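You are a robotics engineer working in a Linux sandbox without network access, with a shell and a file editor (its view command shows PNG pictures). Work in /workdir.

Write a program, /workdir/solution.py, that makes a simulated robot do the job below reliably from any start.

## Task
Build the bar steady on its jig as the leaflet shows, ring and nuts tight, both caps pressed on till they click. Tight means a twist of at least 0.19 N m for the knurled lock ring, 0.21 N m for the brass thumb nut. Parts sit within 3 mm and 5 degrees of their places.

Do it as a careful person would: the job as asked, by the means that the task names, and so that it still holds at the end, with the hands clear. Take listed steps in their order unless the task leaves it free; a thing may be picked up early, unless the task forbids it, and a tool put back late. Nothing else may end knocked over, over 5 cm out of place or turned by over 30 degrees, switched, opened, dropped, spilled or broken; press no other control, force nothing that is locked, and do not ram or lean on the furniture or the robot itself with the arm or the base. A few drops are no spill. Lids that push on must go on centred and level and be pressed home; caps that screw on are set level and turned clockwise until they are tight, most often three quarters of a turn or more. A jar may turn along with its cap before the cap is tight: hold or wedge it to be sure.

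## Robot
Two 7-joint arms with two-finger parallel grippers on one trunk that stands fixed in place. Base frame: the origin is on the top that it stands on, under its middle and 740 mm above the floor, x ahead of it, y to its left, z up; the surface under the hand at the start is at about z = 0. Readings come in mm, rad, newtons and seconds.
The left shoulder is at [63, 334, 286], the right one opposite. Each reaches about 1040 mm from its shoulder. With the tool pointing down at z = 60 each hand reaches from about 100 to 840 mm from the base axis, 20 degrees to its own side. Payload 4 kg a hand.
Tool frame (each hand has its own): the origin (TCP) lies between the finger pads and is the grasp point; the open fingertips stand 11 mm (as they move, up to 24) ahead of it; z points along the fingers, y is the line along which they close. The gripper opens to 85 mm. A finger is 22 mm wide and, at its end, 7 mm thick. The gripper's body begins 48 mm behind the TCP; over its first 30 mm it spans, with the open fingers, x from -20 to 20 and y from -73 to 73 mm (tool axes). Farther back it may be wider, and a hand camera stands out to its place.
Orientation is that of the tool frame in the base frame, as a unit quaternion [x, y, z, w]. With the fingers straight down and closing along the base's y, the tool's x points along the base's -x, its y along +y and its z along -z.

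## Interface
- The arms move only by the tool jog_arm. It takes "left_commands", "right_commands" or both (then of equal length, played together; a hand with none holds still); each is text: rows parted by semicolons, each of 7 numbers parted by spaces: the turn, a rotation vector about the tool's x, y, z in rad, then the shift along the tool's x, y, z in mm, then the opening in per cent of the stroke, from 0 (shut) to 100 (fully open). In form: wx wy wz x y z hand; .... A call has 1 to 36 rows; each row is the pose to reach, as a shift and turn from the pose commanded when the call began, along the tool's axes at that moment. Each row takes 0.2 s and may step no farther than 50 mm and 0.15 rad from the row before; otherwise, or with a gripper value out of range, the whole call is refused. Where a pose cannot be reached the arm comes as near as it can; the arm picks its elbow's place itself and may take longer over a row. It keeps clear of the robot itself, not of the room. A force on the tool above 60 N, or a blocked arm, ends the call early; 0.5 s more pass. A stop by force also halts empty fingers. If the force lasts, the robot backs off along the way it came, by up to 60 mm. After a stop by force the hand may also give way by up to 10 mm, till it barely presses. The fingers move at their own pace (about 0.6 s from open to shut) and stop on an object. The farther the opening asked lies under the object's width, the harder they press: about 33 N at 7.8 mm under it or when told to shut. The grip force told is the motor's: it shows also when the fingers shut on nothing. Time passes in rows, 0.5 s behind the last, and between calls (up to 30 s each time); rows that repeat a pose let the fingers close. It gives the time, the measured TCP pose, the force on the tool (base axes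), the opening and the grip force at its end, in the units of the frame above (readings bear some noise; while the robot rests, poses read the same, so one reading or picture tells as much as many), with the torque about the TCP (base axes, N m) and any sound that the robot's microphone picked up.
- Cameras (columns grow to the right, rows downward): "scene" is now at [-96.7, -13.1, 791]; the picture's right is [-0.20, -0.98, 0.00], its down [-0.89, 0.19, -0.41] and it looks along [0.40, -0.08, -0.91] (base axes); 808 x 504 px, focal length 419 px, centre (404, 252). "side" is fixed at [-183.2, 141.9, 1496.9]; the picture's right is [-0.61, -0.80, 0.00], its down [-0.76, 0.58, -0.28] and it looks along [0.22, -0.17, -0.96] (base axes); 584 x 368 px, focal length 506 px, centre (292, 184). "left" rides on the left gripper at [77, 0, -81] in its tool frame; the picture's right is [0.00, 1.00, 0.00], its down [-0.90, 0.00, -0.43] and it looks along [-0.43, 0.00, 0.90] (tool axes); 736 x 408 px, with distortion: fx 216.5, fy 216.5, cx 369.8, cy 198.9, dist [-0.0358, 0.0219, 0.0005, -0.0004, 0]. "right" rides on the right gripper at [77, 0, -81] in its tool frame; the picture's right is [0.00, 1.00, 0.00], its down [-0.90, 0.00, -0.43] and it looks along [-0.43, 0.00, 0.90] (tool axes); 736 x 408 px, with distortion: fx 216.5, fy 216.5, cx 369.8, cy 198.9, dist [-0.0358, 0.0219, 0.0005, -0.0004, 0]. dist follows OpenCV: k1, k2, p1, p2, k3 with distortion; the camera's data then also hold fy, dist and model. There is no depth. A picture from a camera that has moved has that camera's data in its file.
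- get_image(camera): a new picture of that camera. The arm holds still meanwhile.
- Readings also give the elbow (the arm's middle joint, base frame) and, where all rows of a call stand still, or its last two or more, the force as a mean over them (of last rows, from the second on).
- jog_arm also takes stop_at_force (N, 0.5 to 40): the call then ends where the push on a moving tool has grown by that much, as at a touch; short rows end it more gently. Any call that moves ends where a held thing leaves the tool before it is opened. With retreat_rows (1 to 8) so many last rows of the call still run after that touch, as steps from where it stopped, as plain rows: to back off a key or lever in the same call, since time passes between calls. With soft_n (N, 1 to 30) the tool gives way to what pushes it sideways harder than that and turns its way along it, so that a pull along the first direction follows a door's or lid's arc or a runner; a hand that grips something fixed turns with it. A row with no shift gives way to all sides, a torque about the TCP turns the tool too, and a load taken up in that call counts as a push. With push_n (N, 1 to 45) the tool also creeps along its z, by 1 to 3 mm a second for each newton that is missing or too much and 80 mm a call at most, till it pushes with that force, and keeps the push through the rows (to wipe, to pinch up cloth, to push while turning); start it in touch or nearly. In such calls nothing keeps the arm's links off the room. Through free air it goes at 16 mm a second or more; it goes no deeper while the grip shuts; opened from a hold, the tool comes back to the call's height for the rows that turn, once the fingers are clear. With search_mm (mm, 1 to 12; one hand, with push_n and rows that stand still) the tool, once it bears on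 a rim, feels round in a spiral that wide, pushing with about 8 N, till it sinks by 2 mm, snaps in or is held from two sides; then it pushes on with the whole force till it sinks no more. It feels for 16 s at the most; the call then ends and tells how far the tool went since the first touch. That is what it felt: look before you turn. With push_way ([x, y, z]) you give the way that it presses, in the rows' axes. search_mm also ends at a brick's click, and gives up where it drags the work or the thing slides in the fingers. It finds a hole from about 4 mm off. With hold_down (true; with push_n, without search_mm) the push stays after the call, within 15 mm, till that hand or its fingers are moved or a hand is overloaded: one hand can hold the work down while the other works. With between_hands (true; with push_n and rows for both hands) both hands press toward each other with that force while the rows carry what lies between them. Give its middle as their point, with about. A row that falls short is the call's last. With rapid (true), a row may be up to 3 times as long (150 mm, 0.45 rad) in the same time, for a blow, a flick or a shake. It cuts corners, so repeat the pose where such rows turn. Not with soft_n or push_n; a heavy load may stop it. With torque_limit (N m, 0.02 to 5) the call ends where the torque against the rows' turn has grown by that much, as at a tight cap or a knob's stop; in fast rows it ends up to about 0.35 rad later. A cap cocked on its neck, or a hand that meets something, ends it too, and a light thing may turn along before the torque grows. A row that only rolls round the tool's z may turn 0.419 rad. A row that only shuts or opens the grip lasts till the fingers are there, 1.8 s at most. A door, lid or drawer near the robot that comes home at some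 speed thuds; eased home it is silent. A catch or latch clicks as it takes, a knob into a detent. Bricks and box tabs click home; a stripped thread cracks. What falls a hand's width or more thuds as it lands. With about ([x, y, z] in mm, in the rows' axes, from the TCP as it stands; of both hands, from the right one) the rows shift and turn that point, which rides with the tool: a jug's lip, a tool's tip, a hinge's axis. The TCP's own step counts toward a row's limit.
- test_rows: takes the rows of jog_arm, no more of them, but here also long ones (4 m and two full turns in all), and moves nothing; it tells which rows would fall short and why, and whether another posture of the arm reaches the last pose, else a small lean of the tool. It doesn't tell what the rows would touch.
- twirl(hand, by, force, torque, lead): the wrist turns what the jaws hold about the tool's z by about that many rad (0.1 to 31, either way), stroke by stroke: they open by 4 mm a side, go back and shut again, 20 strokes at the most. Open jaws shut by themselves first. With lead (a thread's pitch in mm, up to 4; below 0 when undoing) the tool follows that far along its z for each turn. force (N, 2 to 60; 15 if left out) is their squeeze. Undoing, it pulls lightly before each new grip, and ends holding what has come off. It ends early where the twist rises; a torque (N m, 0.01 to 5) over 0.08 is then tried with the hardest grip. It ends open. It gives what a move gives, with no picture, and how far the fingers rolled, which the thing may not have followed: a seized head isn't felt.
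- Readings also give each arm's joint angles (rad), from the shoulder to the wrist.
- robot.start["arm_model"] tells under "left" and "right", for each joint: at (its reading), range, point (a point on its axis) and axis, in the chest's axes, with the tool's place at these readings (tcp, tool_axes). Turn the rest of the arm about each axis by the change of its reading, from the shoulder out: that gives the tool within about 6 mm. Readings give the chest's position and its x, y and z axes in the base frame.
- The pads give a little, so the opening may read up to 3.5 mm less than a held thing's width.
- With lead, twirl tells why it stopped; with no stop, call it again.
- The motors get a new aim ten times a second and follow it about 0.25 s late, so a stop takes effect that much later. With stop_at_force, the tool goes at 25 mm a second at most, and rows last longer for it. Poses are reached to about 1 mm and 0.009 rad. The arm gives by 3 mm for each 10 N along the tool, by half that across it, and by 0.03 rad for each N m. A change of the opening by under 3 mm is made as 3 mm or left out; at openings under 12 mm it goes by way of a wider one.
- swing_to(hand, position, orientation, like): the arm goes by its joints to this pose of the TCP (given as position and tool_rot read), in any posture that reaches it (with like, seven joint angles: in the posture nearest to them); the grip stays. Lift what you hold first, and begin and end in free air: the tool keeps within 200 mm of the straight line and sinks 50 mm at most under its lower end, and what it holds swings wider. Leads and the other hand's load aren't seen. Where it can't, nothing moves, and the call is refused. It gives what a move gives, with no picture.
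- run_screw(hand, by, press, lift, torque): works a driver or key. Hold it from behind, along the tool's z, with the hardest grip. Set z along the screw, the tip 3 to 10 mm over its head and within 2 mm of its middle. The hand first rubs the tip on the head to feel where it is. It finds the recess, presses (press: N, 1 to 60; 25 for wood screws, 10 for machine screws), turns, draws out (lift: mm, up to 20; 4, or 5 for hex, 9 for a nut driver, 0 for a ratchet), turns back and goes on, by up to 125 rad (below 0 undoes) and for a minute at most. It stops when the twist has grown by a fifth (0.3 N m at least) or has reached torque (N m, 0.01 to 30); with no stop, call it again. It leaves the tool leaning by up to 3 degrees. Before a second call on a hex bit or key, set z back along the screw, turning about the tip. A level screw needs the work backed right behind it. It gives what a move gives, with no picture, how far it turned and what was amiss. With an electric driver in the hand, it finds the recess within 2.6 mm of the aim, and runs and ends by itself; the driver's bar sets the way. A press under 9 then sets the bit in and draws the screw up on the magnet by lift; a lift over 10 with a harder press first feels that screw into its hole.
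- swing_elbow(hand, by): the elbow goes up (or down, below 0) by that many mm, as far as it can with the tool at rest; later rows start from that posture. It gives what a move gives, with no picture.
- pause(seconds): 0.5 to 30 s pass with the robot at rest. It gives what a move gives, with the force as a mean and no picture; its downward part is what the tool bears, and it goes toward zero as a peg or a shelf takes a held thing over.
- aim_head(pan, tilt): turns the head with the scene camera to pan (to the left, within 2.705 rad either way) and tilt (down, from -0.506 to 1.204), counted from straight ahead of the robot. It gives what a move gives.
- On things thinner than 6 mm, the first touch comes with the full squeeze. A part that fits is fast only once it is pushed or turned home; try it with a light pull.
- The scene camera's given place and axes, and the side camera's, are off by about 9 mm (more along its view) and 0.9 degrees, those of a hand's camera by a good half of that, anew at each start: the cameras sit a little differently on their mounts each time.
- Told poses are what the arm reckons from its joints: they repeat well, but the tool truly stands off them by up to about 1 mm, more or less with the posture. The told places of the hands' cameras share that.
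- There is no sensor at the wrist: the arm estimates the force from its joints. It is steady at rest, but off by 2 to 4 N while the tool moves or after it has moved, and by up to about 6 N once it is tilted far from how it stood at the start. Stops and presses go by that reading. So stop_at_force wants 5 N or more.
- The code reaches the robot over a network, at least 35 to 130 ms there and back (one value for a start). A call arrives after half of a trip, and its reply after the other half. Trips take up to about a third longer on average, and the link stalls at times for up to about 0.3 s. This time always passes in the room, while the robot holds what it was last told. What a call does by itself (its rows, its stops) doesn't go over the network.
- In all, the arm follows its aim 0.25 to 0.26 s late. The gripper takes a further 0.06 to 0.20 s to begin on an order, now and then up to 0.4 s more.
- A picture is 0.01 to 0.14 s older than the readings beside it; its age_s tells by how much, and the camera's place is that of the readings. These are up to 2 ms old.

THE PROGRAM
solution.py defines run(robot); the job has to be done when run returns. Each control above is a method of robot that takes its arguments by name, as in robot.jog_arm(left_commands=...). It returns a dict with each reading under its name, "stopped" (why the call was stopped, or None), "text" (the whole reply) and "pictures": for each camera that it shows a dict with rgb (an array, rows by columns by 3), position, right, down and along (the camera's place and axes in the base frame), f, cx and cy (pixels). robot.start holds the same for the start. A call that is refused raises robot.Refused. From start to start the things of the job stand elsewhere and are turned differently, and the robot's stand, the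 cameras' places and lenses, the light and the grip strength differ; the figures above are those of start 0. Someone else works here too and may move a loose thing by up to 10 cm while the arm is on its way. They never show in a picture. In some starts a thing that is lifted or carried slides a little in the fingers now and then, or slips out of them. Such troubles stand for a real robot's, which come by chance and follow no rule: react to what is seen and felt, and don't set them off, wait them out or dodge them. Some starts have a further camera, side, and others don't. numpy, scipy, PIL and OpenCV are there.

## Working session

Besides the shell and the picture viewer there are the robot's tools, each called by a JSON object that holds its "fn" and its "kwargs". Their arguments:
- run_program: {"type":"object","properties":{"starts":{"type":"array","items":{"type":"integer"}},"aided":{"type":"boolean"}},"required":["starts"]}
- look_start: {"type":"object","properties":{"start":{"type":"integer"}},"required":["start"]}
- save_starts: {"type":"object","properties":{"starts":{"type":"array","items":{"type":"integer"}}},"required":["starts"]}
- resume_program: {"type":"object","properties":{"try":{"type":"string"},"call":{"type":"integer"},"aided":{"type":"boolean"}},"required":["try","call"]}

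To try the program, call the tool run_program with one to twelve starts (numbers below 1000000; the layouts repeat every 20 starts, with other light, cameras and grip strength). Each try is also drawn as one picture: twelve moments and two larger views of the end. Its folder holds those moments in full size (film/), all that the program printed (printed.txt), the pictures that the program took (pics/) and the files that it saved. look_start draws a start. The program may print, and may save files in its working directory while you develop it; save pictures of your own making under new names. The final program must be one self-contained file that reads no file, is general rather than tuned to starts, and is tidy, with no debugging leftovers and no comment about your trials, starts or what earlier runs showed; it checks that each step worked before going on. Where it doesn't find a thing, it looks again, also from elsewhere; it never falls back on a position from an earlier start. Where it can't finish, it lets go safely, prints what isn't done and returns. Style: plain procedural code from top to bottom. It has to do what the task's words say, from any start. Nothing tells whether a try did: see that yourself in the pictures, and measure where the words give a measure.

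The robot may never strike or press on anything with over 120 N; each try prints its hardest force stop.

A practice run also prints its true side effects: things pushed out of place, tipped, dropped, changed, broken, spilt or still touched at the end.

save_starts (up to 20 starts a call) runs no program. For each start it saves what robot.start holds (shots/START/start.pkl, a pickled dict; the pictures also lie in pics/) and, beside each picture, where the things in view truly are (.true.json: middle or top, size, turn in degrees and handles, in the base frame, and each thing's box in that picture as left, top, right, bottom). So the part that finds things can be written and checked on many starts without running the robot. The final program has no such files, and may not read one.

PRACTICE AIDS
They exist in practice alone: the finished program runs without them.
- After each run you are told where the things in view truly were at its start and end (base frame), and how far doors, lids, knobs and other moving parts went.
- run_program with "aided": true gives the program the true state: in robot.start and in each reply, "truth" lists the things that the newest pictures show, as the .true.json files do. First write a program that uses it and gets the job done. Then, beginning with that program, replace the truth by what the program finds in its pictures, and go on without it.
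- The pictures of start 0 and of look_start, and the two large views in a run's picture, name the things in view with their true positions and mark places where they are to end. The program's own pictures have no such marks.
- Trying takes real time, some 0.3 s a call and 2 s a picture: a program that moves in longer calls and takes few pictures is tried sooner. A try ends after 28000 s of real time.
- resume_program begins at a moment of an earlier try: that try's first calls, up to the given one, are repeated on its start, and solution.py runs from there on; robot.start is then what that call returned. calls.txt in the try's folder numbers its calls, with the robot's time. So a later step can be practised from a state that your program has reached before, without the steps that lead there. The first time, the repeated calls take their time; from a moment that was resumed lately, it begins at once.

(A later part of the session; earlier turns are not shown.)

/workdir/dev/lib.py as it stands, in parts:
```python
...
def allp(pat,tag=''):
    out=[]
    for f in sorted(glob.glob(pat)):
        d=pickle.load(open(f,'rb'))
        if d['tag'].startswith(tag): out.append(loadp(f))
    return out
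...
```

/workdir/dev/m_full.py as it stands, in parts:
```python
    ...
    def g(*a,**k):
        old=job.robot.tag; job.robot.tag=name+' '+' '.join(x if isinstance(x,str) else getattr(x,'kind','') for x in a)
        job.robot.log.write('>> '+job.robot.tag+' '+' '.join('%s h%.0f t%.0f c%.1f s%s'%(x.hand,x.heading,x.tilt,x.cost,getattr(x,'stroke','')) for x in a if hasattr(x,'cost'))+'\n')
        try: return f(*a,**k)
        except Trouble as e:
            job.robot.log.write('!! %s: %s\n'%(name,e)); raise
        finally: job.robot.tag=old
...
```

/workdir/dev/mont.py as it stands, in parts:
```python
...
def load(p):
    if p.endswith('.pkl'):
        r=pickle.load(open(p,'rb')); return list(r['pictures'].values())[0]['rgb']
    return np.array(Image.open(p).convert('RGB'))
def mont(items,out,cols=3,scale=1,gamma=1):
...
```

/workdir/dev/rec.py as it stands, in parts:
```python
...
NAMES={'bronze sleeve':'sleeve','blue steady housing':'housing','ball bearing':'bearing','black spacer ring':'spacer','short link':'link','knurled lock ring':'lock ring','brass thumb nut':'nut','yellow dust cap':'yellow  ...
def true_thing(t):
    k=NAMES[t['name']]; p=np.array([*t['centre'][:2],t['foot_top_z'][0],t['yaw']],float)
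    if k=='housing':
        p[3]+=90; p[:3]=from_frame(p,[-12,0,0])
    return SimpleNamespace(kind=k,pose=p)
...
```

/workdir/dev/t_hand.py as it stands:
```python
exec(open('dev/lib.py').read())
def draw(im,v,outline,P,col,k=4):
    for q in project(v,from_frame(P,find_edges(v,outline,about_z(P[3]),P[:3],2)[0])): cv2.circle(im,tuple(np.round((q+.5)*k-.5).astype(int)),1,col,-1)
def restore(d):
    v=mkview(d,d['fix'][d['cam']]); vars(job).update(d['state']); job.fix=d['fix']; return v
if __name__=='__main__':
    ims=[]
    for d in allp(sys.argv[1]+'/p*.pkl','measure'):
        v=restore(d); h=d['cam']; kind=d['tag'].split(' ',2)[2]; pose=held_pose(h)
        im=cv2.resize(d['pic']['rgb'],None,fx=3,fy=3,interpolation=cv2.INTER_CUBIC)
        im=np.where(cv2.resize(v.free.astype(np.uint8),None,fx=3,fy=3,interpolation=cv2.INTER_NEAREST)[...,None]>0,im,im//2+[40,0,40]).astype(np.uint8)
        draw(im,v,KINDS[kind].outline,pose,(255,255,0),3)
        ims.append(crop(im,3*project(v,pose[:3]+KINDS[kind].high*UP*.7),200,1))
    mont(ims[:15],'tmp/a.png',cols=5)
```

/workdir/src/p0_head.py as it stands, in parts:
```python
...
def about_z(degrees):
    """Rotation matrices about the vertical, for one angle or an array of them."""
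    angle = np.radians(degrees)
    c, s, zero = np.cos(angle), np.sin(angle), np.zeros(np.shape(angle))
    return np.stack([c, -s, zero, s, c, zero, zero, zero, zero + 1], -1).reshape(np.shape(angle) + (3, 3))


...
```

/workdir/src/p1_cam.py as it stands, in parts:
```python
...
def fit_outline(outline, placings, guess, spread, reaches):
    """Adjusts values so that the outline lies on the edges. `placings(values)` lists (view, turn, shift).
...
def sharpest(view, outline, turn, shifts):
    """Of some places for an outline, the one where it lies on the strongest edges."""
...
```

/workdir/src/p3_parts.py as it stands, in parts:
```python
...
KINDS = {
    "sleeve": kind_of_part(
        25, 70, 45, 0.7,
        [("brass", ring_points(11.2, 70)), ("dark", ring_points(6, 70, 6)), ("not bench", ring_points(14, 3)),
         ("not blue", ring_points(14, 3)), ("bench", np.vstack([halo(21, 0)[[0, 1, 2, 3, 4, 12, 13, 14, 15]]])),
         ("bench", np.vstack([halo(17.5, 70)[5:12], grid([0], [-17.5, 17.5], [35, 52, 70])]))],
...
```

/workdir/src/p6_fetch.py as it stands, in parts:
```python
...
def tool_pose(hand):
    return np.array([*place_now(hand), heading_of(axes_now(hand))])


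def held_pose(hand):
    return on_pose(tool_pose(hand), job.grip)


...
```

```bash
cd /workdir && awk '/>> pick_up  bearing/{n++} n>=1 && n<=4' runs/019_start0/log.txt | cut -c1-260 | head -60; cat > tmp/v.py <<'E'
exec(open('dev/lib.py').read())
D=allp('runs/019_start0/p*.pkl','come_close  bearing')
for d in D[:8]: print(d['file'],[t['centre'] for t in d['truth'] if 'bearing' in t['name']])
mont([d['pic']['rgb'] for d in D[:6]],'tmp/a.png',cols=3)
E
python3 tmp/v.py
```

```text
>> pick_up  bearing right h127 t0 c4.0 s
>> come_close  bearing right h127 t0 c4.0 s
76 swing_to {'hand': 'left'} l t173.0 [310.0, -104.4, 349.4] F[0.7, 0.1, -2.0] M[-0.08, -0.09, 0.0] w68.9 g0 j[ 1.05  0.46  0.01  1.13 -0.01  1.55  1.3 ] dj 0.01 dp 0.8 [1.9]
77 swing_to {'hand': 'left'} l t177.5 [407.5, 488.3, 345.8] F[1.9, -0.3, -0.9] M[-0.05, 0.16, 0.04] w68.4 g0 j[-0.4   0.17  0.04  1.55 -0.01  1.43  0.65] dj 0.04 dp 0.3 [2.8]
78 swing_to {'hand': 'left'} l t181.8 [-4.9, 571.6, 400.2] F[0.1, 0.6, -1.4] M[-0.09, -0.12, 0.01] w68.4 g0 j[-1.81 -0.15  0.02  1.7   0.    1.6   0.01] dj 0.03 dp 0.2 [3.9]
79 swing_to {'hand': 'right'} r t186.9 [420.6, -363.3, 269.4] F[-1.1, -3.1, 1.4] M[0.25, -0.26, -0.06] w35.6 g0 j[-0.09  0.17 -0.01  1.79  0.01  1.18  0.28] dj 0.03 dp 0.6 [3.7]
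80 swing_to {'hand': 'right'} r t192.0 [30.6, 86.5, 115.8] F[0.1, -1.0, 0.9] M[-0.03, -0.1, -0.1] w35.6 g0 j[ 1.61  0.5  -0.04  1.88  0.03  0.76  0.55] dj 0.04 dp 0.7 [3.4]
81 get_image {'camera': 'right'} p025 come_close  bearing [1.3]
82 jog_arm {} r t193.3 [30.8, 86.5, 115.9] F[0.0, -0.9, 0.9] M[-0.04, -0.12, -0.12] w68.9 g0 j[ 1.61  0.5  -0.04  1.88  0.03  0.76  0.55] [2.3]
83 test_rows {} right hand would fall short: row 2, 3 (row 2: the arm would meet the robot's body; short by 7.0 mm and 0.0 rad; no clear posture reaches the last pose from here) [0.3]
!! pick_up: the right hand does not reach the bearing
!! do_step: the right hand does not reach the bearing
>> do_step bearing 
>> pick_up  bearing right h124 t0 c8.0 s
>> come_close  bearing right h124 t0 c8.0 s
84 swing_to {'hand': 'right'} r t194.8 [28.2, 86.6, 116.0] F[-1.2, -0.6, 1.3] M[-0.11, -0.02, -0.15] w68.9 g0 j[ 1.63  0.5  -0.02  1.88  0.02  0.76  0.51] dj 0.02 dp 0.7 [1.0]
85 get_image {'camera': 'right'} p026 come_close  bearing [1.0]
86 jog_arm {} r t195.8 [28.3, 86.6, 116.0] F[-1.2, -0.6, 1.3] M[-0.11, -0.02, -0.15] w68.9 g0 j[ 1.63  0.5  -0.02  1.88  0.02  0.76  0.51] [0.9]
87 test_rows {} right hand would fall short: row 2, 3 (row 2: the arm would meet the robot's body; short by 4.0 mm and 0.0 rad; no clear posture reaches the last pose from here; it does with the tool turned by [-0.14 [0.4]
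!! pick_up: the right hand does not reach the bearing
!! do_step: the right hand does not reach the bearing
>> do_step bearing 
>> pick_up  bearing right h407 t-15 c2.7 s
>> come_close  bearing right h407 t-15 c2.7 s
88 swing_to {'hand': 'right'} r t200.1 [47.9, 108.3, 112.7] F[-1.4, 0.1, 0.1] M[-0.3, -0.31, 0.19] w68.9 g0 j[ 1.48  0.67 -0.    1.61 -0.18  1.08 -0.56] dj 0.00 dp 0.6 [2.9]
89 get_image {'camera': 'right'} p027 come_close  bearing [1.7]
90 jog_arm {} r t201.1 [47.8, 108.1, 112.5] F[-1.4, 0.2, 0.1] M[-0.31, -0.33, 0.19] w68.9 g0 j[ 1.48  0.67 -0.01  1.61 -0.18  1.07 -0.56] [0.8]
91 test_rows {} every row is in reach [0.2]
92 jog_arm {} r t201.9 [47.0, 104.1, 98.5] F[-1.7, -0.2, 1.8] M[-0.23, -0.23, 0.34] w68.9 g0 j[ 1.48  0.68 -0.01  1.64 -0.18  1.03 -0.55] [0.4]
93 jog_arm {'stop_at_force': 7} r t205.3 [35.0, 91.0, 33.4] F[-0.7, -0.4, 0.7] M[-0.05, -0.08, 0.09] w68.9 g0 j[ 1.49  0.78 -0.03  1.73 -0.19  0.85 -0.54] [2.2]
94 jog_arm {'stop_at_force': 7} r t206.3 [33.8, 90.1, 25.7] F[-1.5, -0.2, 1.4] M[0.11, -0.21, 0.1] w68.9 g0 j[ 1.49  0.79 -0.03  1.74 -0.2   0.83 -0.54] [1.0]
95 jog_arm {} r t207.7 [34.0, 89.8, 25.7] F[-0.8, -0.5, 1.0] M[0.19, -0.09, 0.03] w0.0 g26 j[ 1.49  0.79 -0.03  1.74 -0.2   0.83 -0.54] [1.0]
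96 jog_arm {} r t208.7 [34.1, 89.8, 26.0] F[-0.6, -1.1, 1.1] M[0.23, -0.09, 0.01] w14.0 g0 j[ 1.49  0.79 -0.03  1.74 -0.2   0.83 -0.54] [0.7]
!! pick_up: the fingers did not close on the bearing
!! do_step: the fingers did not close on the bearing
97 jog_arm {} r t210.0 [49.8, 107.7, 112.8] F[-1.5, -0.5, 0.1] M[0.1, -0.26, -0.28] w14.0 g0 j[ 1.47  0.67 -0.02  1.62 -0.17  1.07 -0.56] [0.9]
>> do_step bearing 
>> pick_up  bearing right h152 t15 c3.7 s
>> come_close  bearing right h152 t15 c3.7 s
98 swing_to {'hand': 'right'} r t218.3 [143.1, 16.2, 112.3] F[-2.2, -0.7, 0.1] M[-0.08, -0.26, -0.15] w14.0 g0 j[ 1.05  0.41 -0.07  2.13 -0.4   0.63  1.86] dj 0.07 dp 0.5 [4.5]
99 get_image {'camera': 'right'} p028 come_close  bearing [0.9]
100 jog_arm {} r t219.7 [143.0, 16.3, 112.3] F[-2.2, -0.7, 0.2] M[-0.08, -0.26, -0.15] w68.9 g0 j[ 1.06  0.41 -0.07  2.13 -0.4   0.63  1.86] [0.7]
101 test_rows {} every row is in reach [0.1]
102 jog_arm {} r t220.6 [140.5, 17.4, 98.2] F[-1.1, -1.7, 0.6] M[-0.04, -0.18, -0.18] w68.9 g0 j[ 1.05  0.45 -0.07  2.15 -0.45  0.58  1.92] [0.4]
103 jog_arm {'stop_at_force': 7} r t223.9 [124.4, 25.5, 33.7] F[-1.2, -0.3, 1.5] M[-0.11, -0.3, -0.13] w68.9 g0 j[ 1.04  0.62 -0.16  2.19 -0.51  0.35  1.96] [1.8]
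104 jog_arm {'stop_at_force': 7} r t225.7 [121.6, 27.3, 26.2] F[-1.3, -1.1, 0.1] M[-0.02, -0.15, -0.01] w68.9 g0 j[ 1.06  0.65 -0.16  2.19 -0.51  0.33  1.95] [1.0]
105 jog_arm {} r t228.1 [122.7, 27.2, 26.1] F[-2.7, -1.0, 0.5] M[-0.07, -0.33, -0.05] w46.8 g33 j[ 1.05  0.65 -0.16  2.19 -0.51  0.33  1.95] [2.0]
106 jog_arm {} r t229.3 [143.3, 15.3, 112.9] F[-2.5, -1.6, -1.1] M[0.23, -0.47, -0.25] w46.8 g32 j[ 1.08  0.41 -0.04  2.13 -0.42  0.64  1.88] [1.5]
>> set_down  
107 swing_to {'hand': 'right'} r t231.1 [220.5, 101.2, 112.7] F[-2.4, -1.8, -0.4] M[0.25, -0.32, -0.05] w46.8 g33 j[ 1.03  0.59 -0.01  1.78 -0.36  0.81  1.83] dj 0.01 dp 0.7 [2.0]
108 jog_arm {} r t232.0 [198.9, 111.5, 55.8] F[-0.7, -1.4, 0.2] M[-0.04, -0.24, -0.08] w46.8 g32 j[ 1.05  0.69 -0.05  1.82 -0.39  0.65  1.84] [1.3]
109 jog_arm {'stop_at_force': 7} r t234.4 [200.0, 112.7, 25.9] F[-1.3, -0.3, 2.5] M[-0.19, -0.13, -0.05] w46.8 g32 j[ 1.04  0.76 -0.07  1.83 -0.39  0.58  1.86] {'stopped': "stopped in row 7 (right hand): the force on the tool changed by as much as was asked; t
110 jog_arm {} r t235.4 [200.0, 112.7, 25.8] F[-1.4, -0.3, 2.3] M[-0.17, -0.13, -0.04] w68.9 g0 j[ 1.04  0.76 -0.07  1.83 -0.39  0.58  1.86] [0.6]
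111 jog_arm {} r t236.7 [219.9, 100.9, 113.0] F[-1.1, -1.3, 1.3] M[0.09, -0.44, -0.16] w68.9 g0 j[ 1.    0.59 -0.06  1.77 -0.33  0.81  1.8 ] [0.8]
runs/019_start0/p025.pkl [[118.0, 29.0, 6.0], [29.0, 85.0, 6.0]]
runs/019_start0/p026.pkl [[118.0, 29.0, 6.0], [29.0, 85.0, 6.0]]
runs/019_start0/p027.pkl [[118.0, 29.0, 6.0], [29.0, 85.0, 6.0]]
runs/019_start0/p028.pkl [[118.0, 29.0, 6.0], [30.0, 35.0, 6.0]]
runs/019_start0/p029.pkl [[196.0, 114.0, 6.0], [30.0, 35.0, 6.0]]
```

View /workdir/tmp/a.png

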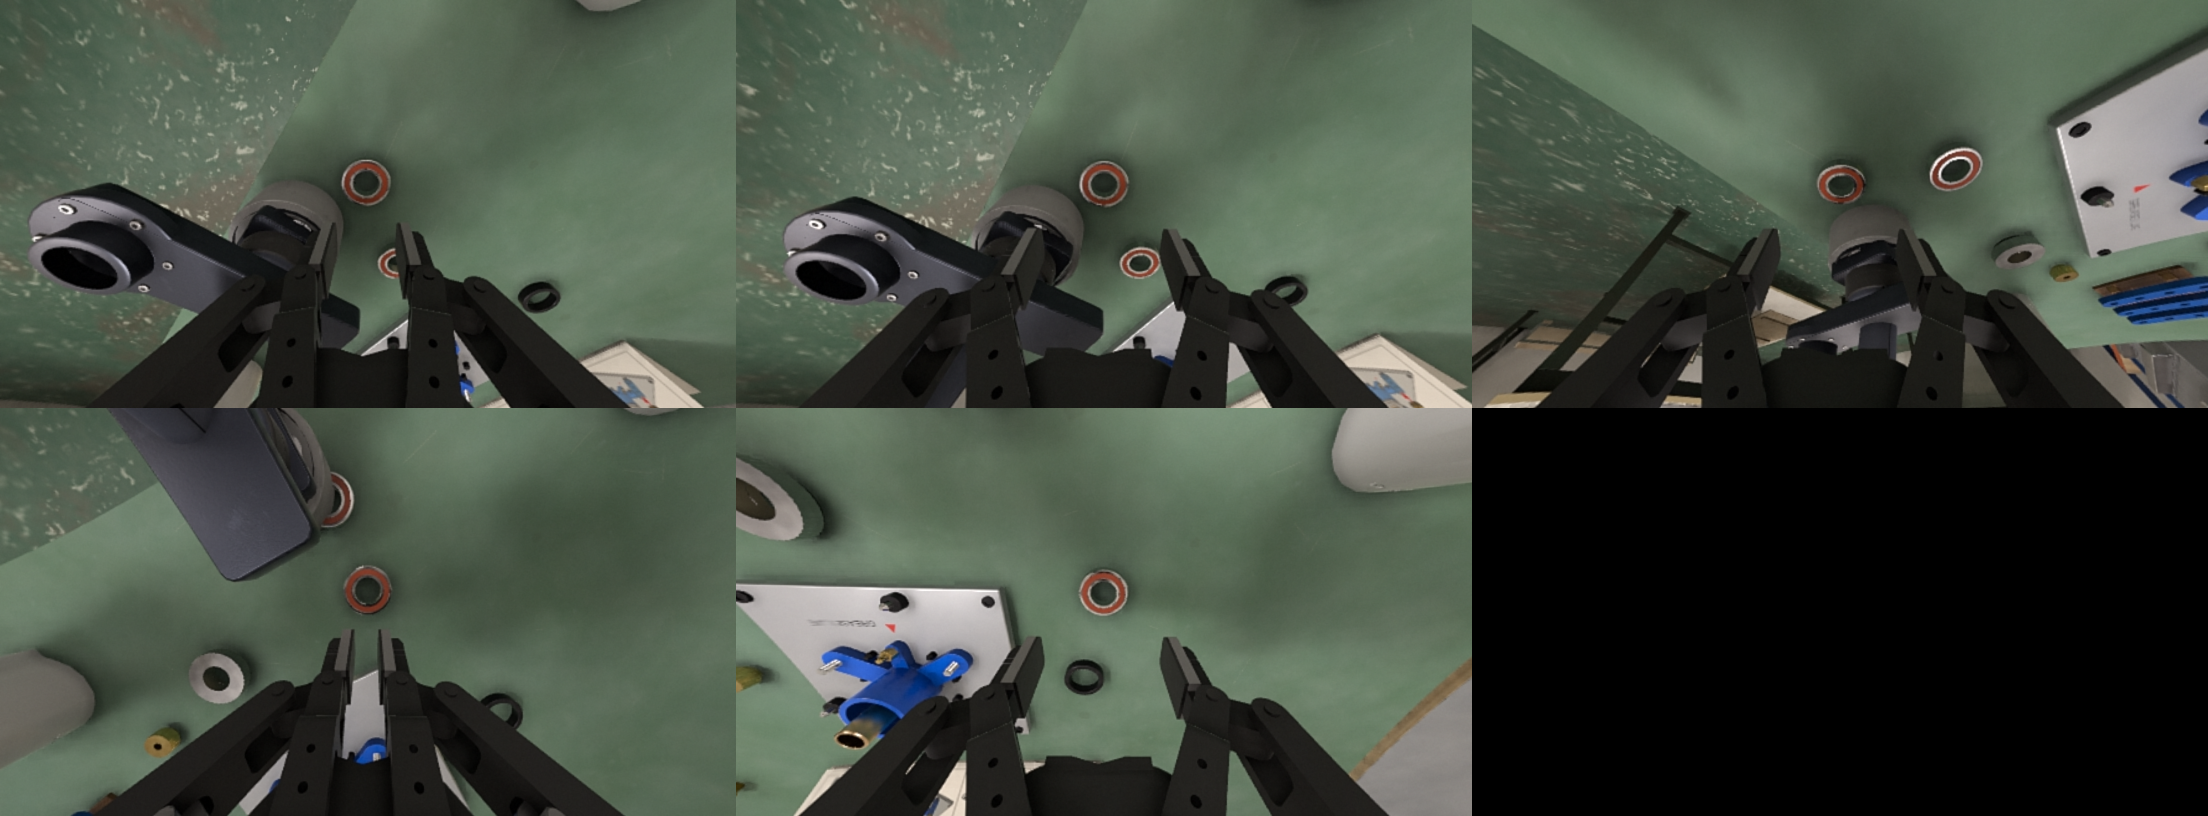

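```bash
cd /workdir && cat > dev/lg.sh <<'E'
#!/bin/bash
# lg.sh run from to : compact log lines by call number
awk -v a=$2 -v b=$3 '/^[0-9]+ /{n=$1} n>=a && n<=b' runs/$1/log.txt | sed "s/ j\[[^]]*\]//; s/{'hand': '[a-z]*'}//; s/jog_arm {}/jog/; s/, /,/g; s/dj .*dp [0-9.]*//; s/ \[[0-9.]*\]$//; s/the force on the tool changed.*//" | cut -c1-${4:-200}
E
chmod +x dev/lg.sh; grep -n "!! do_step" -B3 runs/019_start2/log.txt | grep -E "^[0-9]+-[0-9]+ " | cut -c1-40 | head -12; n=$(grep -B2 "housing slipped" runs/019_start2/log.txt | head -1 | cut -d' ' -f1); dev/lg.sh 019_start2 $((n-3)) $((n+5)) 330; n=$(grep -B1 "held thing left the tool" runs/019_start2/log.txt | grep -E "^[0-9]+ swing" | tail -1 | cut -d' ' -f1); dev/lg.sh 019_start2 $((n-4)) $((n+4)) 330
```

```text
79-65 jog_arm {} r t154.3 [471.3, 226.7,
80-66 jog_arm {} r t155.7 [471.3, 227.1,
675-545 swing_to {'hand': 'right'} r t88
714-573 jog_arm {} r t921.0 [281.2, -162
715-574 jog_arm {} r t922.1 [281.1, -162
835-690 swing_to {'hand': 'left'} l t125
836-691 get_image {'camera': 'left'} p10
952-801 swing_to {'hand': 'right'} r t15
953-802 get_image {'camera': 'right'} p1
1072-917 swing_to {'hand': 'left'} l t18
1073-918 get_image {'camera': 'left'} p1
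1134-973 get_image {'camera': 'right'} p
62 jog r t148.4 [471.6,227.2,121.6] F[-0.2,-0.3,-2.3] M[0.07,-0.06,-0.08] w80.3 g0
63 jog_arm {'stop_at_force': 7} r t151.7 [471.6,227.1,54.8] F[-0.2,1.7,-0.7] M[-0.3,-0.1,0.05] w80.0 g0
64 jog_arm {'stop_at_force': 7} r t152.7 [472.1,226.4,47.2] F[0.0,2.0,-0.7] M[-0.2,0.11,0.11] w80.0 g0
65 jog r t154.3 [471.3,226.7,47.6] F[0.5,2.6,-1.3] M[-0.36,0.01,-0.04] w57.6 g36
66 jog r t155.7 [471.3,227.1,139.6] F[1.7,0.8,0.0] M[-0.06,0.19,-0.07] w0.0 g29 {'stopped': 'stopped in row 3 (right hand): the held thing left the tool; the commanded pose is now the measured one','stopped in row 3 (right hand)': 'the held thing left the tool; the commanded pose is now the measured one'}
!! pick_up: the housing slipped out of the fingers
!! do_step: the housing slipped out of the fingers
67 jog r t156.6 [471.4,227.0,139.7] F[2.3,0.9,-1.4] M[-0.16,0.25,-0.12] w14.0 g0
>> do_step housing 
>> look_for housing 
68 swing_to  r t160.7 [137.2,-32.0,328.1] F[1.9,2.7,-0.1] M[-0.34,0.44,0.04] w14.0 g0 
69 swing_to  r t166.3 [195.8,-441.6,364.3] F[1.3,1.4,-0.4] M[-0.19,0.36,-0.01] w14.0 g0 
70 swing_to  r t169.9 [-5.0,-571.6,399.7] F[1.2,0.8,0.3] M[0.03,0.18,0.07] w14.0 g0 
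541 jog_arm {'stop_at_force': 7} r t874.3 [97.5,-516.7,35.3] F[0.3,1.3,0.7] M[-0.33,-0.05,0.1] w50.4 g0
542 jog_arm {'stop_at_force': 7} r t875.2 [96.4,-515.6,27.1] F[0.4,1.5,0.5] M[-0.38,-0.13,0.05] w50.4 g0
543 jog r t876.4 [96.1,-515.7,26.9] F[0.3,2.1,-0.1] M[-0.34,0.08,0.1] w27.6 g36
544 jog r t877.6 [101.3,-538.4,114.5] F[2.2,2.5,-1.4] M[-0.32,0.28,0.03] w27.6 g36
>> set_down  
545 swing_to  r t880.1 [273.0,-553.7,183.2] F[-0.3,1.6,-0.1] M[-0.31,0.03,-0.16] w0.0 g29  {'stopped': 'stopped (right hand): the held thing left the tool; the commanded pose is now the measured one','heard': 'thud','stopped (right hand)': 'the held thing left the tool; the commanded pose is now the measured one'}
!! set_down: the right arm was stopped on its way: stopped (right hand): the held thing left the tool; the commanded pose is now the measured one
!! do_step: the right arm was stopped on its way: stopped (right hand): the held thing left the tool; the commanded pose is now the measured one
546 jog r t881.1 [269.4,-555.5,182.2] F[0.6,2.0,-0.7] M[-0.19,0.1,0.05] w14.0 g0
>> do_step nut 
>> look_for nut 
547 swing_to  r t882.5 [269.3,-556.0,242.7] F[0.7,2.4,-2.5] M[-0.29,0.19,0.0] w14.0 g0 
548 swing_to  r t885.7 [-5.2,-571.6,400.0] F[2.3,-0.2,-1.7] M[0.08,0.28,0.0] w14.0 g0 
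549 aim_head {'pan': -1.0,'tilt': 1.15} r t887.4 [-4.9,-571.8,399.9] F[2.3,-0.2,-1.6] M[0.08,0.28,0.0] w14.0 g0
```

```bash
cd /workdir && cat > dev/t_truth.py <<'E'
exec(open('dev/lib.py').read())
# history of true poses (only changes)
last={}
for f in sorted(glob.glob('runs/'+sys.argv[1]+'/p*.pkl')):
    d=pickle.load(open(f,'rb'))
    for t in d['truth'] or []:
        if len(sys.argv)>2 and sys.argv[2] not in t['name']: continue
        k=(t['name'],tuple(t['centre']),t['tilt'])
        if k not in last: print(f[-8:-4],d['call'],d['tag'],t['name'],t['centre'],'tilt',t['tilt'],'yaw',t['yaw'],t['foot_top_z'])
        last[k]=1
E
python3 dev/t_truth.py 019_start2 housing; python3 dev/t_truth.py 019_start2 nut
```

```text
p000 0 start blue steady housing [476.0, 214.0, 25.0] tilt 0 yaw -163.0 [0.0, 50.0]
p023 72 look_for housing blue steady housing [477.0, 217.0, 25.0] tilt 0 yaw -162.0 [0.0, 50.0]
p027 91 measure right housing blue steady housing [325.0, -107.0, 123.0] tilt 0 yaw -91.0 [98.0, 148.0]
p028 97 check housing right blue steady housing [325.0, -105.0, 37.0] tilt 0 yaw -90.0 [12.0, 62.0]
p034 131 check spacer right blue steady housing [325.0, -106.0, 37.0] tilt 0 yaw -90.0 [12.0, 62.0]
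p000 0 start brass thumb nut [395.0, -583.0, 8.0] tilt 0 yaw 83.0 [0.0, 16.0]
p000 0 start brass thumb nut [428.0, -271.0, 8.0] tilt 0 yaw 127.0 [0.0, 16.0]
p000 0 start brass thumb nut [95.0, -509.0, 8.0] tilt 0 yaw 161.0 [0.0, 16.0]
p052 317 measure right nut brass thumb nut [382.0, -108.0, 60.0] tilt 2 yaw -139.0 [51.0, 68.0]
p053 400 check nut right brass thumb nut [382.0, -105.0, 38.0] tilt 0 yaw -93.0 [30.0, 46.0]
p055 416 measure left nut brass thumb nut [277.0, -44.0, 59.0] tilt 0 yaw -84.0 [51.0, 68.0]
p056 511 check nut left brass thumb nut [277.0, -45.0, 38.0] tilt 0 yaw -35.0 [30.0, 46.0]
p066 550 look_for nut brass thumb nut [331.0, -578.0, 8.0] tilt 180 yaw -49.0 [0.0, 16.0]
p070 567 measure right nut brass thumb nut [277.0, -169.0, 59.0] tilt 180 yaw 34.0 [51.0, 67.0]
p071 579 look_for nut brass thumb nut [288.0, -145.0, 34.0] tilt 159 yaw -132.0 [21.0, 48.0]
```

```bash
cd /workdir && cat > dev/t_hand2.py <<'E'
exec(open('dev/t_hand.py').read().split('if __name__')[0])
import collections
R=collections.defaultdict(list)
for run in sys.argv[1:]:
    for d in allp(run+'/p*.pkl','measure'):
        v=restore(d); h=d['cam']; kind=d['tag'].split(' ',2)[2]; pose=held_pose(h); part=KINDS[kind]
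        T=[t for t in d['truth'] if NAMES.get(t['name'])==kind]
        if not T: continue
        t=min(T,key=lambda t:np.linalg.norm(np.array(t['centre'])-pose[:3]))
        tp=true_thing(t).pose; tp[2]=t['centre'][2]-part.high/2
        tr=(tp[:3]-pose[:3])@about_z(tool_pose(h)[3])
        Rz=about_z(tool_pose(h)[3]); out=part.outline[np.isfinite(part.outline[:,4])]
        res=[]
        for ax,rng in ((0,np.arange(-8,8.1,.5)),(2,np.arange(-12,6,.5))):
            e=np.eye(3)[ax]@Rz.T
            s0=sharpest(v,out,about_z(pose[3]),pose[:3]+rng[:,None]*e)
            val,sh=fit_outline(out,lambda x:[(v,about_z(pose[3]),s0+x[0]*e+x[1]*Rz[:,1])],[0,0],[2,1],(2,1.5))
            res+=[(s0-pose[:3])@e+val[0],val[1],sh]
        R[kind].append('%s %s %s true%s tilt%d  x-fit %.1f y%.1f (%.2f)  z-fit %.1f y%.1f (%.2f)'%(run[-7:],d['file'][-8:-4],h[0],np.round(tr,1),t['tilt'],*res))
for k in R:
    print(k); print('\n'.join(R[k][:14]))
E
python3 dev/t_hand2.py runs/019_start*; python3 dev/t_truth.py 019_start0 spacer
```

```text
sleeve
_start0 p020 r true[-0.4 -0.6  0.6] tilt1  x-fit -0.4 y-0.4 (0.82)  z-fit 0.5 y-0.4 (0.82)
_start1 p027 r true[-1.  -0.4  1. ] tilt0  x-fit -0.7 y0.0 (0.83)  z-fit 0.8 y0.0 (0.89)
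_start2 p020 l true[-1.4  0.5  0. ] tilt0  x-fit 0.1 y-0.7 (0.83)  z-fit -0.1 y-0.7 (0.83)
_start3 p021 l true[ 0.2 -0.2  0.4] tilt0  x-fit -0.4 y-0.2 (0.64)  z-fit 0.6 y-0.2 (0.67)
housing
_start0 p023 l true[-0.4  1.6 -0. ] tilt1  x-fit 0.6 y-0.3 (0.74)  z-fit -0.6 y-0.2 (0.64)
_start1 p031 r true[ 0.1 -1.8 -0.6] tilt0  x-fit 0.5 y-0.4 (0.62)  z-fit -0.5 y-0.4 (0.57)
_start2 p027 r true[-0.3 -0.6  0.6] tilt0  x-fit 0.1 y0.2 (0.67)  z-fit -0.1 y0.2 (0.65)
_start3 p029 r true[ 1.2 -1.1 -0.4] tilt0  x-fit 0.5 y-0.0 (0.57)  z-fit -0.4 y0.2 (0.51)
bearing
_start0 p030 r true[-0.8  0.4  0.4] tilt0  x-fit 0.3 y-0.0 (0.75)  z-fit -0.5 y-0.0 (0.77)
_start1 p034 r true[-0.6 -0.6 -0.6] tilt0  x-fit 0.2 y-0.2 (0.82)  z-fit -0.3 y-0.2 (0.85)
_start1 p043 l true[-0.2  0.3  0.8] tilt0  x-fit -0.5 y0.6 (0.89)  z-fit 0.6 y0.6 (0.85)
_start1 p044 l true[ 0.9 -0.1  1.4] tilt1  x-fit -0.4 y-0.0 (0.70)  z-fit 0.6 y-0.2 (0.84)
_start2 p030 r true[-1.1  0.4  0.1] tilt0  x-fit 0.2 y0.2 (0.73)  z-fit -0.5 y0.2 (0.79)
_start2 p037 l true[-1.4  0.3  0. ] tilt0  x-fit 0.1 y-0.9 (0.77)  z-fit -0.2 y-0.9 (0.82)
_start3 p032 r true[-0.8 -1.1 -0.1] tilt0  x-fit -0.3 y0.0 (0.71)  z-fit 0.4 y0.0 (0.70)
_start3 p038 l true[ 0.5 -0.3  0. ] tilt0  x-fit -0.1 y-0.6 (0.76)  z-fit 0.0 y-0.6 (0.81)
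_start3 p039 l true[1.3 0.9 1.3] tilt2  x-fit -0.5 y0.1 (0.70)  z-fit 0.9 y0.3 (0.78)
_start3 p040 l true[0.4 0.4 1.3] tilt5  x-fit 0.7 y-0.2 (0.65)  z-fit -1.1 y-0.2 (0.64)
_start3 p042 l true[ 0.3  0.  -3. ] tilt0  x-fit 1.0 y-0.4 (0.48)  z-fit -2.7 y-0.5 (0.74)
spacer
_start0 p033 l true[ 1.5 -0.4 -0.2] tilt0  x-fit 1.9 y-0.7 (0.57)  z-fit -1.8 y-0.6 (0.63)
_start1 p037 r true[-0.3 -0.1 -0.3] tilt1  x-fit 0.8 y0.2 (0.59)  z-fit -0.9 y0.3 (0.64)
_start2 p033 r true[-1.8  0.4 -3.9] tilt0  x-fit -0.2 y-0.2 (0.42)  z-fit 0.3 y-0.0 (0.48)
_start3 p035 r true[ 0.8 -0.6  0.1] tilt1  x-fit 1.5 y0.5 (0.50)  z-fit -1.5 y0.6 (0.59)
lock ring
_start1 p048 l true[ 1.2 -0.2  0.2] tilt1  x-fit -0.0 y0.0 (0.61)  z-fit 0.0 y0.0 (0.64)
_start2 p040 l true[ 0.1  0.9 -0.1] tilt0  x-fit -0.4 y-0.3 (0.66)  z-fit 0.5 y-0.0 (0.62)
_start3 p045 l true[0.4 0.1 0.7] tilt1  x-fit -1.1 y0.5 (0.65)  z-fit 1.0 y0.4 (0.60)
link
_start1 p051 r true[-0.3 -0.2 -0.1] tilt0  x-fit 0.2 y0.1 (0.90)  z-fit -0.3 y0.1 (0.91)
_start1 p054 r true[-0.6  0.   0.7] tilt0  x-fit -0.3 y0.2 (0.92)  z-fit 0.5 y0.2 (0.90)
_start1 p058 l true[0.3 0.1 0.3] tilt0  x-fit 0.2 y0.4 (0.76)  z-fit 0.1 y0.5 (0.69)
_start2 p043 r true[-1.  -0.2 -0.5] tilt0  x-fit -0.6 y0.4 (0.92)  z-fit 0.7 y0.4 (0.88)
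_start2 p046 r true[-0.7 -0.3  0.5] tilt0  x-fit -0.1 y0.1 (0.84)  z-fit 0.1 y0.1 (0.87)
_start2 p049 r true[ 0.5 -0.7 -0.4] tilt1  x-fit -0.1 y-0.1 (0.72)  z-fit -0.2 y-0.0 (0.68)
_start3 p048 r true[-0.7  0.  -0.5] tilt0  x-fit 0.1 y0.4 (0.89)  z-fit -0.4 y0.4 (0.92)
_start3 p051 l true[ 0.6 -0.1 -0.3] tilt0  x-fit 0.5 y0.3 (0.83)  z-fit -0.4 y0.3 (0.72)
_start3 p054 r true[-0.2 -0.4 -3.1] tilt0  x-fit 1.9 y-0.1 (0.49)  z-fit -2.9 y-0.3 (0.77)
nut
_start1 p061 r true[ 0.2 -0.2  0.5] tilt1  x-fit 0.1 y-0.4 (0.97)  z-fit -0.1 y-0.4 (0.97)
_start1 p064 r true[-0.5  0.1  0.4] tilt1  x-fit -0.3 y-0.1 (0.88)  z-fit 0.3 y-0.1 (0.85)
_start1 p068 l true[0.1 0.1 0.2] tilt0  x-fit -0.2 y0.6 (0.88)  z-fit 0.2 y0.6 (0.84)
_start2 p052 r true[-1.  -0.9  0.5] tilt2  x-fit -1.1 y0.0 (0.91)  z-fit 1.3 y-0.0 (0.82)
_start2 p055 l true[-1.4  0.9  0. ] tilt0  x-fit -0.9 y-0.4 (0.94)  z-fit 1.0 y-0.5 (0.94)
_start2 p070 r true[-1.4 -0.7 -0.3] tilt180  x-fit 4.9 y0.1 (0.61)  z-fit -4.9 y0.1 (0.64)
_start3 p057 r true[-1.3 -0.8  0.5] tilt0  x-fit -1.0 y0.3 (0.94)  z-fit 1.2 y0.1 (0.79)
_start3 p059 l true[ 0.8 -0.   1.1] tilt2  x-fit -0.9 y-0.3 (0.94)  z-fit 1.0 y-0.3 (0.85)
_start3 p060 l true[  1.7  -0.9 -19.5] tilt0  x-fit 0.3 y-0.1 (0.94)  z-fit -0.3 y-0.1 (0.94)
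_start3 p061 l true[0.7 0.6 1.4] tilt0  x-fit -0.9 y0.3 (1.00)  z-fit 1.1 y0.3 (1.00)
_start3 p063 l true[ 0.1 -0.6 -0.5] tilt1  x-fit -0.2 y0.1 (0.97)  z-fit 0.2 y0.1 (0.97)
_start3 p064 l true[ 1.8 -0.3  2.8] tilt1  x-fit -1.3 y0.2 (0.94)  z-fit 1.5 y0.1 (1.00)
_start3 p065 l true[ 1.  -1.3  1.8] tilt1  x-fit -1.3 y-0.2 (1.00)  z-fit 1.5 y-0.3 (1.00)
_start3 p067 l true[ 1.2  0.8 -0.3] tilt0  x-fit 0.4 y0.6 (1.00)  z-fit -0.5 y0.6 (1.00)
red cap
_start1 p071 r true[0.8 0.7 0.7] tilt0  x-fit 1.3 y0.2 (0.78)  z-fit -1.6 y0.2 (0.67)
yellow cap
_start1 p075 r true[-0.  -0.1  0. ] tilt0  x-fit 0.6 y0.1 (0.71)  z-fit -0.7 y0.2 (0.67)
p000 0 start black spacer ring [308.0, 93.0, 6.0] tilt 0 yaw 25.0 [0.0, 12.0]
p033 144 measure left spacer black spacer ring [312.0, -106.0, 103.0] tilt 0 yaw 1.0 [97.0, 110.0]
p034 149 check spacer left black spacer ring [312.0, -105.0, 61.0] tilt 32 yaw 3.0 [41.0, 81.0]
```

```bash
cd /workdir && n=$(grep -B1 "touch bearing miss=.*16.25" runs/019_start1/log.txt | head -1 | cut -d' ' -f1); dev/lg.sh 019_start1 $((n-1)) $((n+7)) 260;  n=$(grep -B1 "touch bearing miss=.*16.98" runs/019_start3/log.txt | head -1 | cut -d' ' -f1); dev/lg.sh 019_start3 $((n-1)) $((n+16)) 260 | grep -v "^>>\|measure"; grep -h -B2 "touch \(bearing\|lock\|sleeve\)" runs/019_start[02]/log.txt | sed "s/ j\[.*//" | cut -c1-150
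```

```text
184 jog l t368.2 [262.5,-105.1,114.3] F[0.3,-3.1,0.0] M[0.32,-0.05,0.02] w46.8 g29
185 jog_arm {'stop_at_force': 7} l t369.8 [262.7,-105.6,101.2] F[0.0,-0.8,-1.0] M[0.24,0.12,0.11] w46.8 g30 {'stopped': "stopped in row 5 (left hand): 
## touch bearing miss=[-0.03  0.08 16.25] sounds=
186 jog_arm {'push_n': 10,'search_mm': 4} l t386.9 [259.9,-106.8,98.9] F[-0.3,-3.8,5.3] M[0.32,-0.26,-0.08] w46.8 g30 {'the left tool went since the first touch': [-2.8,-1.1,-2.5]}
## search bearing miss=[-2.74 -1.09 13.95] sounds=
187 jog_arm {'push_n': 10,'search_mm': 4} l t403.7 [259.6,-106.7,98.3] F[1.9,0.2,7.8] M[0.3,-0.37,-0.01] w46.8 g30 {'the left tool went since the first touch': [-0.5,-0.1,-0.6]}
## search bearing miss=[-3.04 -0.99 13.35] sounds=
188 jog l t404.9 [257.8,-105.7,113.3] F[-0.1,-1.8,-5.5] M[0.27,-0.48,0.03] w46.8 g30
189 jog l t405.7 [262.0,-105.7,126.8] F[-1.3,-0.8,-1.1] M[0.03,-0.16,0.03] w46.8 g30
>> measure left bearing 
190 get_image {'camera': 'left'} p044 measure left bearing
## measure bearing grip=[ 0.95 -0.16  1.57] turn=-0.0 share=0.85 jig=[ 0.09 -0.13  0.18 -0.02] jig_share=0.98
191 jog l t406.6 [262.4,-105.2,111.4] F[-1.5,-0.3,0.0] M[0.0,-0.16,-0.04] w46.8 g30
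192 jog_arm {'stop_at_force': 7} l t408.9 [262.1,-105.0,83.3] F[-0.2,-1.7,1.3] M[0.24,-0.08,0.04] w46.8 g30 {'stopped': "stopped in row 7 (left hand): 
## touch bearing miss=[-0.01 -0.04  0.21] sounds=
137 jog l t270.1 [311.9,-105.6,113.7] F[-1.5,1.4,-1.3] M[0.07,-0.32,0.15] w46.8 g38
138 jog_arm {'stop_at_force': 7} l t271.8 [312.6,-105.4,101.8] F[-0.5,0.0,-0.4] M[0.26,-0.18,0.04] w46.8 g37 {'stopped': "stopped in row 5 (left hand): 
## touch bearing miss=[ 0.56  0.38 16.98] sounds=
139 jog_arm {'push_n': 10,'search_mm': 4} l t289.0 [311.0,-107.4,98.8] F[-0.4,0.2,5.2] M[0.23,-0.46,-0.01] w46.8 g38 {'the left tool went since the first touch': [-1.7,-1.8,-1.1]}
## search bearing miss=[-1.02 -1.58 13.98] sounds=
140 jog_arm {'push_n': 10,'search_mm': 4} l t305.8 [309.2,-106.4,97.4] F[-1.5,2.0,10.4] M[0.3,-0.31,0.1] w46.8 g38 {'the left tool went since the first touch': [-1.5,0.8,-1.6]}
## search bearing miss=[-2.83 -0.59 12.58] sounds=
141 jog l t307.1 [307.9,-104.4,114.0] F[-2.3,0.2,-0.6] M[0.2,-0.45,-0.09] w46.8 g38
142 jog l t307.9 [311.6,-105.9,125.2] F[-1.2,0.2,0.3] M[0.21,-0.31,-0.09] w46.8 g38
144 jog l t308.9 [311.9,-105.9,111.3] F[-0.8,0.2,-0.3] M[0.24,-0.24,0.13] w46.8 g38
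145 jog_arm {'stop_at_force': 7} l t310.6 [311.9,-105.7,97.7] F[-0.6,0.1,0.0] M[0.02,-0.2,0.19] w46.8 g38 {'stopped': "stopped in row 6 (left hand): 
## touch bearing miss=[ 0.42 -0.31 14.34] sounds=
146 jog_arm {'push_n': 10,'search_mm': 4} l t327.9 [309.0,-107.1,96.8] F[-1.7,0.5,8.9] M[0.3,-0.44,0.02] w46.8 g38 {'the left tool went since the first touch': [-2.8,-1.3,-0.9]}
## search bearing miss=[-2.46 -1.69 13.44] sounds=
## search bearing miss=[ 2.04 -2.48 13.24] sounds=
148 jog l t337.0 [314.1,-107.9,118.5] F[-0.9,0.8,-1.1] M[0.06,-0.12,-0.08] w46.8 g38
149 jog l t337.8 [311.0,-105.2,123.7] F[-0.9,-0.1,0.4] M[0.32,-0.17,-0.11] w46.8 g38
151 jog l t338.8 [311.2,-104.2,108.5] F[-1.3,-0.8,-0.8] M[0.24,-0.12,0.04] w46.8 g38
152 jog_arm {'stop_at_force': 7} l t340.4 [311.6,-104.9,97.5] F[-0.5,-0.4,-1.9] M[0.15,0.04,-0.03] w46.8 g37 {'stopped': "stopped in row 5 (left hand): 
## touch bearing miss=[ 0.77 -1.23 16.95] sounds=
## search bearing miss=[ 0.04 -0.83  2.95] sounds=
154 jog_arm {'push_n': 10,'search_mm': 4} l t370.5 [312.1,-104.4,83.8] F[-0.5,-1.2,7.2] M[0.11,-0.15,0.14] w46.8 g38 {'the left tool went since the first touch': [1.0,0.2,0.1]}
## search bearing miss=[ 1.22 -0.74  3.25] sounds=
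50 jog_arm {} r t121.4 [312.5, -104.1, 107.0] F[-0.4, 0.2, -0.7] M[0.07, -0.05, 0.08] w24.4 g33
51 jog_arm {'stop_at_force': 7} r t123.7 [312.4, -104.5, 80.2] F[-1.1, -1.7, 2.8] M[0.16, -0.02, 0.1] w24.4 g33
## touch sleeve miss=[-0.01 -0.24 -0.79] sounds=
--
124 jog_arm {} r t252.2 [310.6, -104.0, 113.5] F[-1.0, -1.8, 0.7] M[-0.06, -0.36, -0.03] w46.8 g33
125 jog_arm {'stop_at_force': 7} r t254.5 [311.3, -103.9, 83.4] F[-1.0, -1.2, 3.0] M[-0.01, -0.46, -0.04] w46.8 g33
## touch bearing miss=[ 0.47  0.17 -1.28] sounds=
--
49 jog_arm {} l t119.8 [312.1, -105.1, 106.5] F[-1.3, -0.2, 0.0] M[-0.29, -0.3, 0.02] w24.4 g36
50 jog_arm {'stop_at_force': 7} l t122.0 [312.6, -106.1, 81.2] F[0.7, 0.4, 0.8] M[-0.27, -0.03, 0.0] w24.4 g36
## touch sleeve miss=[ 0.2  -0.6   0.75] sounds=
--
110 jog_arm {} r t230.8 [312.0, -103.9, 114.7] F[1.4, 1.5, 0.2] M[-0.1, 0.26, 0.07] w46.8 g36
111 jog_arm {'stop_at_force': 7} r t232.8 [312.0, -103.8, 83.8] F[-0.4, 0.6, 4.7] M[-0.37, 0.09, 0.26] w46.8 g35
## touch bearing miss=[ 0.25 -0.28 -1.81] sounds=
--
163 jog_arm {} l t315.1 [314.0, -107.7, 115.0] F[-0.8, -0.3, 0.3] M[-0.08, -0.23, 0.01] w46.8 g36
164 jog_arm {'stop_at_force': 7} l t317.1 [312.8, -107.0, 84.2] F[-2.5, 1.9, 2.5] M[-0.05, -0.14, 0.14] w46.8 g35
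## touch bearing miss=[-0.76  0.88 -2.94] sounds=
--
180 jog_arm {} l t336.1 [312.8, -105.7, 111.2] F[0.7, 0.0, -1.7] M[-0.1, -0.03, 0.01] w55.6 g36
181 jog_arm {'stop_at_force': 7} l t338.1 [312.9, -106.3, 84.9] F[-0.7, -0.9, -0.7] M[0.07, -0.28, 0.1] w55.6 g35
## touch lock ring miss=[-0.06 -0.18 -0.44] sounds=
```

```bash
cd /workdir && cat > dev/t_twist.py <<'E'
import re,sys,numpy as np
for run in sys.argv[1:]:
    on=False
    for l in open(run+'/log.txt'):
        if l.startswith('>> screw_on'): on=True; print(run,l.strip()); cur=[]; continue
        if l.startswith(('>> check','!!')): on=False
        if not on: continue
        m=re.search(r't([\d.]+) \[(.*?)\] F\[(.*?)\] M\[(.*?)\] w([\d.]+) g(\d+) j\[(.*?)\]',l)
        if m:
            M=eval(m[4]); g=int(m[6])
            if g>5: cur.append((M[2],eval(m[2])[2],g,m[3],m[7]))
            elif cur:
                print('   z%.1f g%d'%cur[-1][1:3],' '.join('%5.2f'%c[0] for c in cur[1:]),'| F',cur[-1][3], ('j'+cur[-1][4]) if len(cur)>3 else '') if len(cur)>3 else print('   %.2f(z%.1f)'%cur[-1][:2],end='')
                cur=[]
E
python3 dev/t_twist.py runs/019_start3 runs/019_start1 | cut -c1-260
```

```text
runs/019_start3 >> screw_on lock ring  left h316 t0 c1.8 s165
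   0.05(z83.9)   0.19(z82.6)   0.24(z82.1)   0.17(z81.9)   z81.9 g38  0.23 -0.02  0.13  0.15  0.40 -0.01  0.14  0.16 | F 0.7, -1.7, 3.2 j 0.41  1.19 -1.37  1.59  1.19  1.37  1.74
   z82.0 g38  0.20  0.03  0.02 -0.03 -0.03 -0.02  0.09  0.08 | F 0.6, 0.1, 4.6 j 0.41  1.19 -1.36  1.59  1.19  1.37  1.74
   z82.2 g37  0.09  0.10  0.06  0.68  0.40  0.69  0.55  0.66 | F -1.4, 1.8, 4.5 j 0.41  1.19 -1.36  1.59  1.19  1.37  1.72
   z81.8 g38  0.79  0.29  0.76  0.61  0.39  0.86  0.39  0.61 | F -2.5, -1.1, 5.1 j 0.41  1.18 -1.36  1.6   1.19  1.36  1.72
runs/019_start3 >> screw_on nut  right h46 t0 c2.2 s165
   -0.07(z62.1)   -0.15(z60.6)   0.06(z60.1)   -0.18(z60.3)   -0.16(z58.7)   -0.22(z58.7)   -0.14(z58.3)   -0.11(z57.8)   -0.15(z57.5)   z56.5 g37 -0.09 -0.21 -0.05 -0.26 -0.17 -0.15 -0.11 -0.10 | F -1.2, -4.3, 2.0 j 1.1   0.68  0.72  2.03 -0.69  0.69 -2.03
   z55.7 g38 -0.09  0.01 -0.13  0.03  0.13  0.13  0.19  0.10 | F 2.4, 0.0, 0.6 j 1.08  0.67  0.69  2.04 -0.69  0.67 -2.03
   z55.6 g37  0.01  0.06  0.14  0.04  0.00  0.28  0.09  0.22 | F 0.4, -2.0, 0.2 j 1.11  0.68  0.73  2.04 -0.72  0.7  -1.99
   z56.0 g38 -0.04  0.09  0.11  0.24  0.21  0.15 -0.08  0.22 | F 0.2, -2.2, -3.1 j 1.1   0.68  0.71  2.04 -0.7   0.69 -2.02
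   z55.5 g38  0.18  0.07  0.27  0.28  0.07  0.11 -0.06  0.16 | F -1.7, -3.5, 0.2 j 1.1   0.68  0.72  2.04 -0.72  0.68 -2.  
   z55.5 g38  0.01  0.17  0.20  0.30  0.27 -0.10  0.10 -0.08 | F -1.0, -1.2, -1.9 j 1.08  0.67  0.68  2.04 -0.68  0.67 -2.04
   z56.2 g38  0.17  0.18  0.25  0.21 -0.06  0.21 -0.07  0.05 | F -0.6, -3.1, -2.0 j 1.1   0.68  0.72  2.04 -0.72  0.69 -2.  
   z56.0 g37 -0.02  0.22  0.12  0.01 -0.02 -0.04 -0.13 -0.01 | F -0.2, -1.1, -4.9 j 1.12  0.69  0.74  2.04 -0.73  0.7  -1.99
   z56.7 g38  0.03  0.30  0.07  0.20  0.06  0.11 -0.05 -0.02 | F 2.8, -1.8, -2.8 j 1.1   0.67  0.71  2.04 -0.7   0.68 -2.01
runs/019_start1 >> screw_on lock ring  left h315 t0 c2.2 s165
   0.19(z84.2)   0.05(z81.9)   0.04(z81.5)   0.10(z81.6)   z81.3 g30  0.16  0.14  0.08  0.00  0.09  0.10  0.06  0.08 | F 1.3, -4.5, 0.8 j 0.46  1.22 -1.43  1.68  1.23  1.41  1.59
   z81.6 g30  0.16  0.03  0.12  0.13  0.07  0.07 -0.01  0.16 | F -0.8, -2.2, 1.9 j 0.46  1.21 -1.43  1.68  1.23  1.4   1.58
   z81.6 g29  0.17  0.06  0.14  0.41  0.64  0.27  0.71  0.52 | F -1.3, -1.9, 2.3 j 0.46  1.22 -1.43  1.67  1.22  1.4   1.58
   z81.6 g29  0.30  0.62  0.43  0.46  0.80  0.34  0.74  0.59 | F -3.1, -2.0, 3.2 j 0.46  1.21 -1.43  1.68  1.22  1.39  1.58
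runs/019_start1 >> screw_on nut  right h135 t0 c2.3 s165
   0.16(z61.6)   0.20(z61.2)   0.10(z60.3)   0.18(z58.9)   0.21(z58.6)   0.15(z58.4)   0.11(z57.8)   0.16(z56.6)   0.00(z56.3)   z56.3 g30  0.06  0.02 -0.04 -0.03  0.11  0.13  0.07  0.03 | F 4.0, 1.6, -0.1 j 1.02  0.56  0.45  2.17 -0.5   0.51 -0.73
   z55.4 g30  0.10  0.11  0.16  0.08  0.36  0.45  0.29  0.13 | F 2.9, -2.2, 0.0 j 1.02  0.56  0.45  2.17 -0.48  0.51 -0.74
   z55.6 g30  0.26  0.44  0.43  0.40  0.22  0.34  0.07  0.18 | F 0.0, 1.2, 1.1 j 1.03  0.56  0.46  2.17 -0.51  0.52 -0.71
runs/019_start1 >> screw_on nut  right h165 t0 c2.1 s165
   0.23(z63.1)   0.03(z62.7)   0.01(z62.2)   0.05(z62.0)   -0.01(z60.0)   0.07(z60.4)   0.00(z58.6)   -0.07(z59.0)   0.22(z58.8)   z57.7 g30  0.31  0.12  0.16  0.12  0.14  0.18  0.01  0.15 | F 10.6, -3.3, 1.6 j 1.29  0.51  0.34  2.23 -0.39  0.44 -0.66
   z57.1 g30 -0.01  0.06  0.10  0.21  0.27  0.30  0.15  0.24 | F 2.2, 0.8, 2.3 j 1.27  0.51  0.3   2.23 -0.35  0.45 -0.69
runs/019_start1 >> screw_on nut  left h15 t0 c2.2 s165
   -0.07(z65.1)   0.01(z65.1)   0.11(z62.6)   -0.07(z62.8)   0.03(z61.1)   0.03(z61.1)   0.01(z60.9)   0.00(z59.9)   0.06(z60.1)   z59.3 g30  0.16  0.07  0.05  0.07  0.10  0.02  0.08  0.09 | F -8.7, -7.3, 0.5 j 0.65  1.2  -1.27  1.53  1.17  1.29  0.56
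   z59.6 g30  0.08 -0.01  0.06  0.15  0.06  0.03  0.06  0.10 | F -12.0, -6.5, -1.0 j 0.65  1.2  -1.27  1.53  1.16  1.29  0.58
   z58.9 g30  0.01  0.11  0.08  0.10 -0.01 -0.04 -0.06  0.01 | F -9.9, -8.3, -1.5 j 0.65  1.19 -1.26  1.53  1.16  1.29  0.57
   z59.9 g30  0.05  0.09  0.12  0.13  0.16  0.19  0.23  0.21 | F -1.2, 0.9, 0.2 j 0.64  1.19 -1.25  1.53  1.15  1.29  0.57
   z59.8 g29  0.14  0.31  0.17  0.26  0.28  0.12  0.15  0.05 | F -2.9, 2.3, 2.0 j 0.65  1.18 -1.25  1.53  1.16  1.29  0.57
```

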